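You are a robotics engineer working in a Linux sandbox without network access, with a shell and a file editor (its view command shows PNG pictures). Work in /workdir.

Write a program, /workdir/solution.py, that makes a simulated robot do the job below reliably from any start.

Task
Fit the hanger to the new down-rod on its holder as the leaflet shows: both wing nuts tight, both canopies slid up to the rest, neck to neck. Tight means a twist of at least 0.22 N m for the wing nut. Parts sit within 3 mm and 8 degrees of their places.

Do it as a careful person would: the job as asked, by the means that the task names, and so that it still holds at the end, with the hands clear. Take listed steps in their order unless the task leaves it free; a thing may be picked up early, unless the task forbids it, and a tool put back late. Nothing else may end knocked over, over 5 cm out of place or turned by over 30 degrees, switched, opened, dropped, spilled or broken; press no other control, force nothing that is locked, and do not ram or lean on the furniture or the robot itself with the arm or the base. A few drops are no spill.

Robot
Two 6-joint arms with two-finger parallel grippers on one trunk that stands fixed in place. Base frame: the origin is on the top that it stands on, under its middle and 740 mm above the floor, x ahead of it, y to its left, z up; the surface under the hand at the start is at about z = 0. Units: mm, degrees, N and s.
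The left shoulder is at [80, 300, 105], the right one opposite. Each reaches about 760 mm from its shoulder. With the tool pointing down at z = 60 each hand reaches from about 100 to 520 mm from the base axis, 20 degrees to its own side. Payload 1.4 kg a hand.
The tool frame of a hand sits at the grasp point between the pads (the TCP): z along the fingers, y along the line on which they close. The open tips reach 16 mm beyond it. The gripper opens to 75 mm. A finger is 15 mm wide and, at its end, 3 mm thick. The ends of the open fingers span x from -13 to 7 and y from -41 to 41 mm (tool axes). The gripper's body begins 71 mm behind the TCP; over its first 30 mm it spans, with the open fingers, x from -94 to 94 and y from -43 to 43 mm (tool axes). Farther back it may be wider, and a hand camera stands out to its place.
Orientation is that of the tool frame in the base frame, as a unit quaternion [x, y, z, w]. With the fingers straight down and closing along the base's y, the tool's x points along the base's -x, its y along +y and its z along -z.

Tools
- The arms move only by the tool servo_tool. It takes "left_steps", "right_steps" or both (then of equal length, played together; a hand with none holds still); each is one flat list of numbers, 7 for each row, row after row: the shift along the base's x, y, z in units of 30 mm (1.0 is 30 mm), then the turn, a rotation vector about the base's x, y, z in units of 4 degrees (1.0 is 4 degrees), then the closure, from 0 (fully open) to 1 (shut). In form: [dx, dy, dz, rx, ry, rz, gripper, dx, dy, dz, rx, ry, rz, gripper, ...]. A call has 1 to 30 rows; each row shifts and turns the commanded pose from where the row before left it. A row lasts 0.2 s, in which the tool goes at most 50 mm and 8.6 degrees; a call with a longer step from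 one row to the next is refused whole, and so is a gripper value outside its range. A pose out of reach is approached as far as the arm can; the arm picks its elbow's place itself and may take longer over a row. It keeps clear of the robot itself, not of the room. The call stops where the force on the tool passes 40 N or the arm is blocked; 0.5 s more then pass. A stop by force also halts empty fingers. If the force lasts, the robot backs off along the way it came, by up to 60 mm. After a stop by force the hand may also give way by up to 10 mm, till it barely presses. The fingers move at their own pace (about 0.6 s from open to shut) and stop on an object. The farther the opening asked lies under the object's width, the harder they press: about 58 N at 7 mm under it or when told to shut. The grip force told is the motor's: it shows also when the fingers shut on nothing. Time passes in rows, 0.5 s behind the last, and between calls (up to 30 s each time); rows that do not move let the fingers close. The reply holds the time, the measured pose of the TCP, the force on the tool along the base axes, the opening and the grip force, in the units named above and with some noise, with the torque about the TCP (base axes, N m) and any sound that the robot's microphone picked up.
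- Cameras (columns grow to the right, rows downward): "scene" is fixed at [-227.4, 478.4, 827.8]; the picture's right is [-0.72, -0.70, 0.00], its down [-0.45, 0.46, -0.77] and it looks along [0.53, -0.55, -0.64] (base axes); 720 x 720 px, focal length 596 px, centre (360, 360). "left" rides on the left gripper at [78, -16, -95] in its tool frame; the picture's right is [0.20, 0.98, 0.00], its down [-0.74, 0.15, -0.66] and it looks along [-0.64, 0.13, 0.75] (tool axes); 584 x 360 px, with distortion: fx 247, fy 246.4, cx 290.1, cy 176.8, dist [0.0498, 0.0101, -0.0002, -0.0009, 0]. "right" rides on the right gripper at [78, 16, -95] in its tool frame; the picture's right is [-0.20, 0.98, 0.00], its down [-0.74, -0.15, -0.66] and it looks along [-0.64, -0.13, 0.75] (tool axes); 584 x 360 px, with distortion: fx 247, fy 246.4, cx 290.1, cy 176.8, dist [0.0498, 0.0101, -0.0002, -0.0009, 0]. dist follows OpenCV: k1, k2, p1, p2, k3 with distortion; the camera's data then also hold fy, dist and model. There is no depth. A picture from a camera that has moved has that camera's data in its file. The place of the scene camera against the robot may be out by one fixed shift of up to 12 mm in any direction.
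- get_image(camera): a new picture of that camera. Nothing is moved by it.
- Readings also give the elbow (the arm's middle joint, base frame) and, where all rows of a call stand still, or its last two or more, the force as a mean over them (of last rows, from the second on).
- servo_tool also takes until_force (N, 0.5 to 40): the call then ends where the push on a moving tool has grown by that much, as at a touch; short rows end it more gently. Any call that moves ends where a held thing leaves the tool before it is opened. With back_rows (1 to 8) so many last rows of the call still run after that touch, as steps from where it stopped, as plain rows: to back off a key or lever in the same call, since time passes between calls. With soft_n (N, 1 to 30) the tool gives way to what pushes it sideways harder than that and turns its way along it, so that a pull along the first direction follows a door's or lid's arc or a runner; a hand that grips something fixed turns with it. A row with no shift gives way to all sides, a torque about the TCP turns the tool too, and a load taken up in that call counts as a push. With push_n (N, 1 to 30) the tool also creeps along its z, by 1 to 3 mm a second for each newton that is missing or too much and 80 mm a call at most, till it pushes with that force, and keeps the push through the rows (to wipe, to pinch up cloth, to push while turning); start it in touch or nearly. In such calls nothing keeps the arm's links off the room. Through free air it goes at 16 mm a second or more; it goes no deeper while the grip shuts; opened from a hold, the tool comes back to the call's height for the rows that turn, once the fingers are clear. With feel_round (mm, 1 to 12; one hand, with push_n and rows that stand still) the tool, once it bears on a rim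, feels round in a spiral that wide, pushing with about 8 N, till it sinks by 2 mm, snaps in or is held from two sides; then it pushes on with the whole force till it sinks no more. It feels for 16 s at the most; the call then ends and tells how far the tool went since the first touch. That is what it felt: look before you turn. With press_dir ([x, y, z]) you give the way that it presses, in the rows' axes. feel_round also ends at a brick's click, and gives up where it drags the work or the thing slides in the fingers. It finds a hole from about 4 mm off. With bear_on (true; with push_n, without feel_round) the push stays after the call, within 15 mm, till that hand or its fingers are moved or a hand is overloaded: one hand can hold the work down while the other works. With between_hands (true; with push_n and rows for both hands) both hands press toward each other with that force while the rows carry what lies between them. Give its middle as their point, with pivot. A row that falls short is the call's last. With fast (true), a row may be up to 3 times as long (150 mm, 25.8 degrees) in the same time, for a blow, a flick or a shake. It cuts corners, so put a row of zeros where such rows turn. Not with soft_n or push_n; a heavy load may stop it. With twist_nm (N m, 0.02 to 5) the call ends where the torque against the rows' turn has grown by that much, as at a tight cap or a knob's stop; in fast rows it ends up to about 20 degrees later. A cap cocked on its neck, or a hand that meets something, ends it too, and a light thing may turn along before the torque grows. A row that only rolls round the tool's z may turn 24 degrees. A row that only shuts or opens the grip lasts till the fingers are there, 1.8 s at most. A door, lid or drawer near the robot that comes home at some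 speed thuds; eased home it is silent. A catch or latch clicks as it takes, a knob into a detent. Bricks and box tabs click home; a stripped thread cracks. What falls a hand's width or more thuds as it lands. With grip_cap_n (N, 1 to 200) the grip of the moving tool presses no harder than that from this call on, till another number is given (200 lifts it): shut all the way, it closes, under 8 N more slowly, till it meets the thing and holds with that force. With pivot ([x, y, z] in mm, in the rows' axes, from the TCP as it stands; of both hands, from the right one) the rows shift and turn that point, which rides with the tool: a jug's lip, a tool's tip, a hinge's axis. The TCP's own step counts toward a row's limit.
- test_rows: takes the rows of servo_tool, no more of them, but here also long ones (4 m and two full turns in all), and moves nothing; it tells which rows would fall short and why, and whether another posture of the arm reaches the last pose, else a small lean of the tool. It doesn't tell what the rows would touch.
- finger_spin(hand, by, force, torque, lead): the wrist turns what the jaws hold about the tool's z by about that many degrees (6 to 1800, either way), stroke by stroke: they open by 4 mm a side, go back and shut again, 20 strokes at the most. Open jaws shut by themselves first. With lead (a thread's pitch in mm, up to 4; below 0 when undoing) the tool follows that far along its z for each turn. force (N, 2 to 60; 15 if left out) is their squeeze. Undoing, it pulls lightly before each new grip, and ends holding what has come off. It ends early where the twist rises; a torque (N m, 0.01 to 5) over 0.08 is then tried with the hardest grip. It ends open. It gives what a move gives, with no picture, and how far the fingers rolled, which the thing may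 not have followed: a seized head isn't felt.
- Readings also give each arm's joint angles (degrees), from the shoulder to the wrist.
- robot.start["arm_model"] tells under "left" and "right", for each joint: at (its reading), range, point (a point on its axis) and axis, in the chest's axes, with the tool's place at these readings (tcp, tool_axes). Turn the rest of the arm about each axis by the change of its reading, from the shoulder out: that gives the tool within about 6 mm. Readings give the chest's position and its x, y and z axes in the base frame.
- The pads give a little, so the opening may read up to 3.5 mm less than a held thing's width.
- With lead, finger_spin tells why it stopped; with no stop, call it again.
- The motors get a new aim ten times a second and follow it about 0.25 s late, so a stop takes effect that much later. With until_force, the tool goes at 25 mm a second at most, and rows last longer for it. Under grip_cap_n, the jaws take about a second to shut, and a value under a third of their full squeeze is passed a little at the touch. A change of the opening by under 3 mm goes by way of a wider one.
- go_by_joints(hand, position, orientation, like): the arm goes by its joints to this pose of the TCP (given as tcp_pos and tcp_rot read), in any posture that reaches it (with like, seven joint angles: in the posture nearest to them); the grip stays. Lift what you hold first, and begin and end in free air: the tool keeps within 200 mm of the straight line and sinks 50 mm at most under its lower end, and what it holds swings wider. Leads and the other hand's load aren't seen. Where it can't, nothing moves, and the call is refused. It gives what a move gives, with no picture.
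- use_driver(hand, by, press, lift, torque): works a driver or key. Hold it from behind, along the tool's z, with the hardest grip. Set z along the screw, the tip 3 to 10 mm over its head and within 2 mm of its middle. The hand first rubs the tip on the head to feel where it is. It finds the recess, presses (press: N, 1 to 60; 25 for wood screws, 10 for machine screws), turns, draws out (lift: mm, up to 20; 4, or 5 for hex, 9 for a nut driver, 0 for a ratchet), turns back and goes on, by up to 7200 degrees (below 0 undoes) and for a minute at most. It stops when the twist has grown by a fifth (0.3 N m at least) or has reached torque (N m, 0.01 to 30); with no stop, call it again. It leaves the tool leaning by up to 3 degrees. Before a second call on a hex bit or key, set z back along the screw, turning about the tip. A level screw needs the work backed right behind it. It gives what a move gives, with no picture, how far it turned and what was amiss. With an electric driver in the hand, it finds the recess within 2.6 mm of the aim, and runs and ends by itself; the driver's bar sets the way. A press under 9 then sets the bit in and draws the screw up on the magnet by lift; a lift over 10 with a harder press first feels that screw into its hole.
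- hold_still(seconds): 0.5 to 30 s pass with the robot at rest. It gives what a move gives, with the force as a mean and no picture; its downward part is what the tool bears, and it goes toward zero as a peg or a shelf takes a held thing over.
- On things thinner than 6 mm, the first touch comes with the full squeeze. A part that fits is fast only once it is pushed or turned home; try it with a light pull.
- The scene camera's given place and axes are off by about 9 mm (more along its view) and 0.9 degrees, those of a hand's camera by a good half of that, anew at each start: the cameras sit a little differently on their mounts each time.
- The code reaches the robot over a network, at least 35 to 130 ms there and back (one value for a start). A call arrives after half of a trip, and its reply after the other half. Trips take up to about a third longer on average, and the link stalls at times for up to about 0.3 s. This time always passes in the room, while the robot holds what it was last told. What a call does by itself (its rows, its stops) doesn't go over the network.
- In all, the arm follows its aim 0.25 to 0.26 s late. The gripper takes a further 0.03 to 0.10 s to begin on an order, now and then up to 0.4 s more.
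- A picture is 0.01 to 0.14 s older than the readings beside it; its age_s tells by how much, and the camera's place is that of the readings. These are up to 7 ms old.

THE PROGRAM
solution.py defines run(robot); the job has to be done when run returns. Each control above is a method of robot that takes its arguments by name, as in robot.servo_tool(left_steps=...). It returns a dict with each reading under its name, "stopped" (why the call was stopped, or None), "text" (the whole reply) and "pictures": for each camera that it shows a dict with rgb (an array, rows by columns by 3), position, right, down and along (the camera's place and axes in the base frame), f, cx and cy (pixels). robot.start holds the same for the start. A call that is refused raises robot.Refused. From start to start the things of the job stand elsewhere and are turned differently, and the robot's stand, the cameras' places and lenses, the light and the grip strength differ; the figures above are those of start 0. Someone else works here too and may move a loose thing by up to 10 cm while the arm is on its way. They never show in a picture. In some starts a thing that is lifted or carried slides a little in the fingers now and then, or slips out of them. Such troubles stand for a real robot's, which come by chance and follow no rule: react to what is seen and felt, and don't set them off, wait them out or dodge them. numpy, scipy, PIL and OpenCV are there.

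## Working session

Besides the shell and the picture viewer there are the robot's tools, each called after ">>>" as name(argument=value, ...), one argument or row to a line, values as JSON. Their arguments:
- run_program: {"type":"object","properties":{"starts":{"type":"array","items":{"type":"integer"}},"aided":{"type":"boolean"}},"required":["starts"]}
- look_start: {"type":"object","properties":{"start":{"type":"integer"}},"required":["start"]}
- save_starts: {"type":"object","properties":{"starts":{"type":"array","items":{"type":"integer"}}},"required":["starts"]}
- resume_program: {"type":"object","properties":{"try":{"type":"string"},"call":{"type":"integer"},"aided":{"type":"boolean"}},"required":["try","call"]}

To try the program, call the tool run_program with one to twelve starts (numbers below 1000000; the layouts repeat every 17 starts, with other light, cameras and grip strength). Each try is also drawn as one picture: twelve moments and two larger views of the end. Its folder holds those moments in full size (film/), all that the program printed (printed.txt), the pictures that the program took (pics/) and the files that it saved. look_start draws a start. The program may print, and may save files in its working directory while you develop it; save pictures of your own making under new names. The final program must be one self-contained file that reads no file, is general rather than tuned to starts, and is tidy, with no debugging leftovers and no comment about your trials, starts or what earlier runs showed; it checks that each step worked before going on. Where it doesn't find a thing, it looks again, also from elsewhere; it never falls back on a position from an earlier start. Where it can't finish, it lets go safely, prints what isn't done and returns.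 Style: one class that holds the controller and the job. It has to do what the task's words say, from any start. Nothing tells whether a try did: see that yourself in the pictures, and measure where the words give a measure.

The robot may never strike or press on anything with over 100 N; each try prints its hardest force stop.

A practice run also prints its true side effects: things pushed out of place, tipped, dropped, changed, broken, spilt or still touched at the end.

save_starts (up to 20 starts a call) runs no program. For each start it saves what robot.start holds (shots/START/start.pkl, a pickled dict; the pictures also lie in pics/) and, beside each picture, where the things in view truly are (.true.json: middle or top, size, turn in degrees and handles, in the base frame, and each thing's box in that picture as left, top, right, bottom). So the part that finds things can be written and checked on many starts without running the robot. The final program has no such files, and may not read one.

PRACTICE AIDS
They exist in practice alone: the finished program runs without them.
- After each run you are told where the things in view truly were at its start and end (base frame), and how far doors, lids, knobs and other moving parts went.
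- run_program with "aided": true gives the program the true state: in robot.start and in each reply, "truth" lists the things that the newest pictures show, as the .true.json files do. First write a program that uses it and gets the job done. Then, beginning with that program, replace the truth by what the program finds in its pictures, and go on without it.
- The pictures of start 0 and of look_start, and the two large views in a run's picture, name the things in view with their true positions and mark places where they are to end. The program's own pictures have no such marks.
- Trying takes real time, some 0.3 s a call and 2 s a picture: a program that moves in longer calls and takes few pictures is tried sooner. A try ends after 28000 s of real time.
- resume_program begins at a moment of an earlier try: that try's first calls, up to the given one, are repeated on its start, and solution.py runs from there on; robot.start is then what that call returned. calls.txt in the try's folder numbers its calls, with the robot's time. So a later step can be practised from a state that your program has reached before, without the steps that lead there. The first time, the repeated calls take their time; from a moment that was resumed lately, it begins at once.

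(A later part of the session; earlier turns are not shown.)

>>> run_program(
  starts=[237,234,300,301],
  aided=true,
)

```text
start 237: the program ran to its end; ended at 237 s after 171 calls; force stops 0; side effects: none; picture: runs/020_start237/film.png
truly, at the start (base frame, mm): hanger bolt middle [507.0, 494.0, 21.0], turned -119.0 degrees; hanger bolt middle [272.0, 237.0, 21.0], turned -38.0 degrees; hanger strap middle [373.0, 197.0, 2.0], turned -69.0 degrees; new down-rod middle [175.0, -161.0, 11.0], turned -19.0 degrees; brass bush middle [470.0, 270.0, 9.0], turned -136.0 degrees; rubber reel middle [560.0, 465.0, 9.0], turned -66.0 degrees; hanger strap middle [386.0, -33.0, 2.0], turned -64.0 degrees; wide washer middle [379.0, 410.0, 9.0], turned -99.0 degrees; wide washer middle [395.0, 359.0, 9.0], turned -106.0 degrees; new canopy middle [415.0, -297.0, 26.0], turned 34.0 degrees; new canopy middle [608.0, -279.0, 26.0], turned -62.0 degrees; wing nut middle [525.0, 312.0, 17.0], turned 12.0 degrees; wing nut middle [242.0, 279.0, 9.0], turned 152.0 degrees; yellow plug middle [399.0, 542.0, 7.0], turned -90.0 degrees; hanger leaflet middle [608.0, 51.0, 214.0], turned -91.0 degrees; yellow test lead middle [287.0, 600.0, 3.0]
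truly, at the end (base frame, mm): hanger bolt middle [507.0, 494.0, 21.0], turned -119.0 degrees; hanger bolt middle [272.0, 237.0, 21.0], turned -38.0 degrees; hanger strap middle [373.0, 197.0, 2.0], turned -69.0 degrees; new down-rod middle [175.0, -161.0, 11.0], turned -19.0 degrees; brass bush middle [470.0, 270.0, 9.0], turned -136.0 degrees; rubber reel middle [560.0, 465.0, 9.0], turned -66.0 degrees; hanger strap middle [386.0, -33.0, 2.0], turned -64.0 degrees; wide washer middle [379.0, 410.0, 9.0], turned -99.0 degrees; wide washer middle [395.0, 359.0, 9.0], turned -106.0 degrees; new canopy middle [415.0, -297.0, 26.0], turned 34.0 degrees; new canopy middle [608.0, -279.0, 26.0], turned -62.0 degrees; wing nut middle [525.0, 312.0, 17.0], turned 12.0 degrees; wing nut middle [242.0, 279.0, 9.0], turned 152.0 degrees; yellow plug middle [399.0, 542.0, 7.0], turned -90.0 degrees; hanger leaflet middle [608.0, 51.0, 214.0], turned -91.0 degrees; yellow test lead middle [287.0, 600.0, 3.0]

start 234: the program ran to its end; ended at 240 s after 171 calls; force stops 0; side effects: none; picture: runs/020_start234/film.png
truly, at the start (base frame, mm): hanger bolt middle [335.0, 592.0, 21.0], turned -154.0 degrees; hanger bolt middle [379.0, 600.0, 21.0], turned 4.0 degrees; hanger strap middle [322.0, 300.0, 14.0], turned -102.0 degrees; new down-rod middle [193.0, -51.0, 9.0], turned -57.0 degrees; brass bush middle [489.0, 358.0, 9.0], turned -92.0 degrees; rubber reel middle [226.0, 141.0, 9.0], turned 158.0 degrees; hanger strap middle [363.0, 108.0, 2.0], turned -110.0 degrees; wide washer middle [355.0, 493.0, 9.0], turned -122.0 degrees; wide washer middle [420.0, 432.0, 9.0], turned -58.0 degrees; new canopy middle [449.0, -34.0, 26.0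], turned 78.0 degrees; new canopy middle [607.0, -209.0, 26.0], turned -9.0 degrees; wing nut middle [214.0, 378.0, 9.0], turned -146.0 degrees; wing nut middle [174.0, 432.0, 9.0], turned -78.0 degrees; yellow test lead middle [287.0, 700.0, 3.0]; yellow plug middle [399.0, 642.0, 7.0], turned -90.0 degrees; yellow plug middle [399.0, 758.0, 7.0], turned -90.0 degrees
truly, at the end (base frame, mm): hanger bolt middle [335.0, 592.0, 21.0], turned -154.0 degrees; hanger bolt middle [379.0, 600.0, 21.0], turned 4.0 degrees; hanger strap middle [322.0, 300.0, 14.0], turned -102.0 degrees; new down-rod middle [193.0, -51.0, 9.0], turned -57.0 degrees; brass bush middle [489.0, 358.0, 9.0], turned -92.0 degrees; rubber reel middle [226.0, 141.0, 9.0], turned 158.0 degrees; hanger strap middle [363.0, 108.0, 2.0], turned -110.0 degrees; wide washer middle [355.0, 493.0, 9.0], turned -122.0 degrees; wide washer middle [420.0, 432.0, 9.0], turned -58.0 degrees; new canopy middle [449.0, -34.0, 26.0], turned 78.0 degrees; new canopy middle [607.0, -209.0, 26.0], turned -9.0 degrees; wing nut middle [214.0, 378.0, 9.0], turned -146.0 degrees; wing nut middle [174.0, 432.0, 9.0], turned -78.0 degrees; yellow test lead middle [287.0, 700.0, 3.0]; yellow plug middle [399.0, 642.0, 7.0], turned -90.0 degrees; yellow plug middle [399.0, 758.0, 7.0], turned -90.0 degrees

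start 300: the program ran to its end; ended at 260 s after 178 calls; force stops 0; side effects: none; picture: runs/020_start300/film.png
truly, at the start (base frame, mm): hanger bolt middle [508.0, 359.0, 21.0], turned -3.0 degrees; hanger bolt middle [612.0, 199.0, 21.0], turned 113.0 degrees; hanger strap middle [385.0, 82.0, 2.0], turned -119.0 degrees; new down-rod middle [269.0, -196.0, 9.0], turned -6.0 degrees; brass bush middle [397.0, 216.0, 17.0], turned 127.0 degrees; rubber reel middle [462.0, 341.0, 9.0], turned -91.0 degrees; hanger strap middle [271.0, -30.0, 2.0], turned -87.0 degrees; wide washer middle [357.0, 270.0, 9.0], turned -115.0 degrees; wide washer middle [359.0, 189.0, 9.0], turned -99.0 degrees; new canopy middle [414.0, -370.0, 26.0], turned 99.0 degrees; new canopy middle [381.0, -453.0, 26.0], turned 64.0 degrees; wing nut middle [478.0, 108.0, 9.0], turned 124.0 degrees; yellow plug middle [399.0, 392.0, 7.0], turned -90.0 degrees; yellow test lead middle [287.0, 450.0, 3.0]; yellow plug middle [399.0, 508.0, 7.0], turned -90.0 degrees; hanger leaflet middle [606.0, -100.0, 214.0], turned -90.0 degrees
truly, at the end (base frame, mm): hanger bolt middle [508.0, 359.0, 21.0], turned -3.0 degrees; hanger bolt middle [612.0, 199.0, 21.0], turned 113.0 degrees; hanger strap middle [385.0, 82.0, 2.0], turned -119.0 degrees; new down-rod middle [269.0, -196.0, 9.0], turned -6.0 degrees; brass bush middle [397.0, 216.0, 17.0], turned 127.0 degrees; rubber reel middle [462.0, 341.0, 9.0], turned -91.0 degrees; wide washer middle [357.0, 270.0, 9.0], turned -115.0 degrees; wide washer middle [359.0, 189.0, 9.0], turned -99.0 degrees; new canopy middle [414.0, -370.0, 26.0], turned 99.0 degrees; new canopy middle [381.0, -453.0, 26.0],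 turned 64.0 degrees; wing nut middle [478.0, 108.0, 9.0], turned 124.0 degrees; yellow plug middle [399.0, 392.0, 7.0], turned -90.0 degrees; yellow test lead middle [287.0, 450.0, 3.0]; yellow plug middle [399.0, 508.0, 7.0], turned -90.0 degrees; hanger leaflet middle [606.0, -100.0, 214.0], turned -90.0 degrees; black plug middle [399.0, 567.0, 7.0], turned -90.0 degrees

start 301: the program ran to its end; ended at 229 s after 168 calls; force stops 0; side effects: none; picture: runs/020_start301/film.png
truly, at the start (base frame, mm): hanger bolt middle [273.0, -115.0, 21.0], turned 34.0 degrees; hanger strap middle [383.0, -32.0, 2.0], turned -74.0 degrees; new down-rod middle [347.0, -290.0, 12.0], turned 16.0 degrees; brass bush middle [176.0, 311.0, 9.0], turned -76.0 degrees; rubber reel middle [626.0, 253.0, 9.0], turned 5.0 degrees; hanger strap middle [361.0, -170.0, 3.0], turned -69.0 degrees; wide washer middle [386.0, 263.0, 9.0], turned -113.0 degrees; wide washer middle [436.0, 251.0, 9.0], turned -57.0 degrees; new canopy middle [325.0, -397.0, 26.0], turned 160.0 degrees; new canopy middle [454.0, -580.0, 26.0], turned 60.0 degrees; wing nut middle [423.0, 76.0, 9.0], turned -91.0 degrees; wing nut middle [212.0, -100.0, 9.0], turned -37.0 degrees; yellow plug middle [399.0, 392.0, 7.0], turned -90.0 degrees; yellow test lead middle [287.0, 450.0, 3.0]; yellow plug middle [399.0, 508.0, 7.0], turned -90.0 degrees; hanger leaflet middle [606.0, -100.0, 214.0], turned -90.0 degrees
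truly, at the end (base frame, mm): hanger bolt middle [273.0, -115.0, 21.0], turned 34.0 degrees; hanger strap middle [383.0, -32.0, 2.0], turned -74.0 degrees; new down-rod middle [347.0, -290.0, 12.0], turned 16.0 degrees; brass bush middle [176.0, 311.0, 9.0], turned -76.0 degrees; rubber reel middle [626.0, 253.0, 9.0], turned 5.0 degrees; hanger strap middle [361.0, -170.0, 3.0], turned -69.0 degrees; wide washer middle [386.0, 263.0, 9.0], turned -113.0 degrees; wide washer middle [436.0, 251.0, 9.0], turned -57.0 degrees; new canopy middle [325.0, -397.0, 26.0], turned 160.0 degrees; new canopy middle [454.0, -580.0, 26.0], turned 60.0 degrees; wing nut middle [423.0, 76.0, 9.0], turned -91.0 degrees; wing nut middle [212.0, -100.0, 9.0], turned -37.0 degrees; yellow plug middle [399.0, 392.0, 7.0], turned -90.0 degrees; yellow test lead middle [287.0, 450.0, 3.0]; yellow plug middle [399.0, 508.0, 7.0], turned -90.0 degrees; hanger leaflet middle [606.0, -100.0, 214.0], turned -90.0 degrees
```

```bash
cd /workdir && ls && wc -l src/*.py
```

```text
__pycache__
an
build.py
dev.py
drive.py
fake.py
kin.py
lib.py
nutx.py
pics
probe.py
resume.txt
runs
shots
sol_stack.py
solution.py
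src
start0
tmp
vis.py
   227 src/a_geometry.py
   339 src/b_models.py
   325 src/c_vision.py
   232 src/c_w_finding.py
   118 src/d_planning.py
   987 src/e_job.py
  2228 total
```

```bash
cd /workdir && cat solution.py && ls runs | tail -20
```

```text
import sys; sys.path.insert(0,'/workdir')
from probe import *
import traceback
def creep(s,arm,goal,rows,still=2,hold=0.2,gain=1.0,only=None):
    q=arm.joints; T=tool_at(ROOTS[arm.name],q); J=(tool_at(ROOTS[arm.name],q+0.01*np.eye(6)[:3])[:,:3,3]-T[:3,3]).T/0.01
    dq=np.zeros(6); dq[:3]=np.linalg.solve(J,goal-T[:3,3]); lever=np.r_[np.linalg.norm(J,axis=0),1,1,1]
    dq[[0,2]]*=gain
    way=np.sign(dq)*(np.abs(dq)*lever>hold)
    if only is not None: way*=only
    aims=[q+way*DEAD_BAND+np.abs(way)*dq*(k+1)/rows for k in range(rows)]
    s.send(arm,tool_at(ROOTS[arm.name],np.array(aims)),still)
def run(robot):
    s=Dev(robot); k=start_no(); s.errors[:]=0; rng=np.random.default_rng(k); D=[]; arm=s.arms[HANDS[k%2]]; h=arm.name
    s.joint_errors=lambda *a,**k:np.zeros(6)
    s.tool=lambda arm,e=None:arm.reading
    s.posture=lambda arm,e=None:arm.joints
    import lib; lib.BASE_PLAY=0
    def rec(tag,goal=None):
        D.append(dict(tag=tag,q=arm.joints,aim=joints_for(ROOTS[h],arm.aim),goal=goal,T=arm.reading,f=s.reply.get(h+'_mean force',s.reply[h+'_contact_force']),tq=s.reply[h+'_torque'],hand=h)); pickle.dump(D,open('D.pk','wb'))
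    send=s.send
    try:
        home=shifted(arm.reading,-14*Z); s.glide(arm,home,still=3)
        for tag,row,opt in (('zero',[0]*6,{}),('shift',[0,0,.02/30,0,0,0],{}),('rot',[0,0,0,0,.01/4,0],{}),('pivot',[0,0,0,0,.002/4,0],dict(pivot=[-320,0,0]))):
            for n in range(6):
                s.note(s.robot.servo_tool(**{h+'_steps':[x*(-1)**n for x in row]+[0]+[0]*21},**opt)); rec(tag)
        for n in range(24):
            if n==12: home=turned(home,turn(Z,30*(1-2*(k%2)))@turn(Y,-12)); s.glide(arm,shifted(home,13*Z))
            arm.bias[:]=0; G=shifted(home,np.r_[rng.uniform(-3,3,2),0]); g=G[:3,3]
            s.glide(arm,shifted(G,np.r_[rng.uniform(-1,1,2),16]),still=1)
            s.glide(arm,shifted(G,5*Z),still=3); rec('hover',g+5*Z)
            if n%3==0:
                s.glide(arm,shifted(G,-1*Z),speed=1.5,still=2); rec('A',g-Z)
            else:
                for m in range(4):
                    creep(s,arm,g+2.5*Z,1+(m==0),gain=[1,.7][n%3-1]); rec(f'B{n%3}_{m}',g+2.5*Z)
                    if np.linalg.norm((arm.reading[:3,3]-g)[:2])<.35: break
                rec('Bend',g+2.5*Z)
                creep(s,arm,g-Z,2,only=np.eye(6)[1]); rec('C',g-Z)
                creep(s,arm,g-3*Z,1,only=np.eye(6)[1]); rec('C2',g-3*Z)
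    except Exception: s.say(traceback.format_exc())
017_start112
017_start113
017_start114
017_start115
017_start116
017_start117
017_start118
018_start208
018_start212
019_start221
019_start222
019_start225
019_start229
019_start234
019_start235
019_start237
020_start234
020_start237
020_start300
020_start301
```

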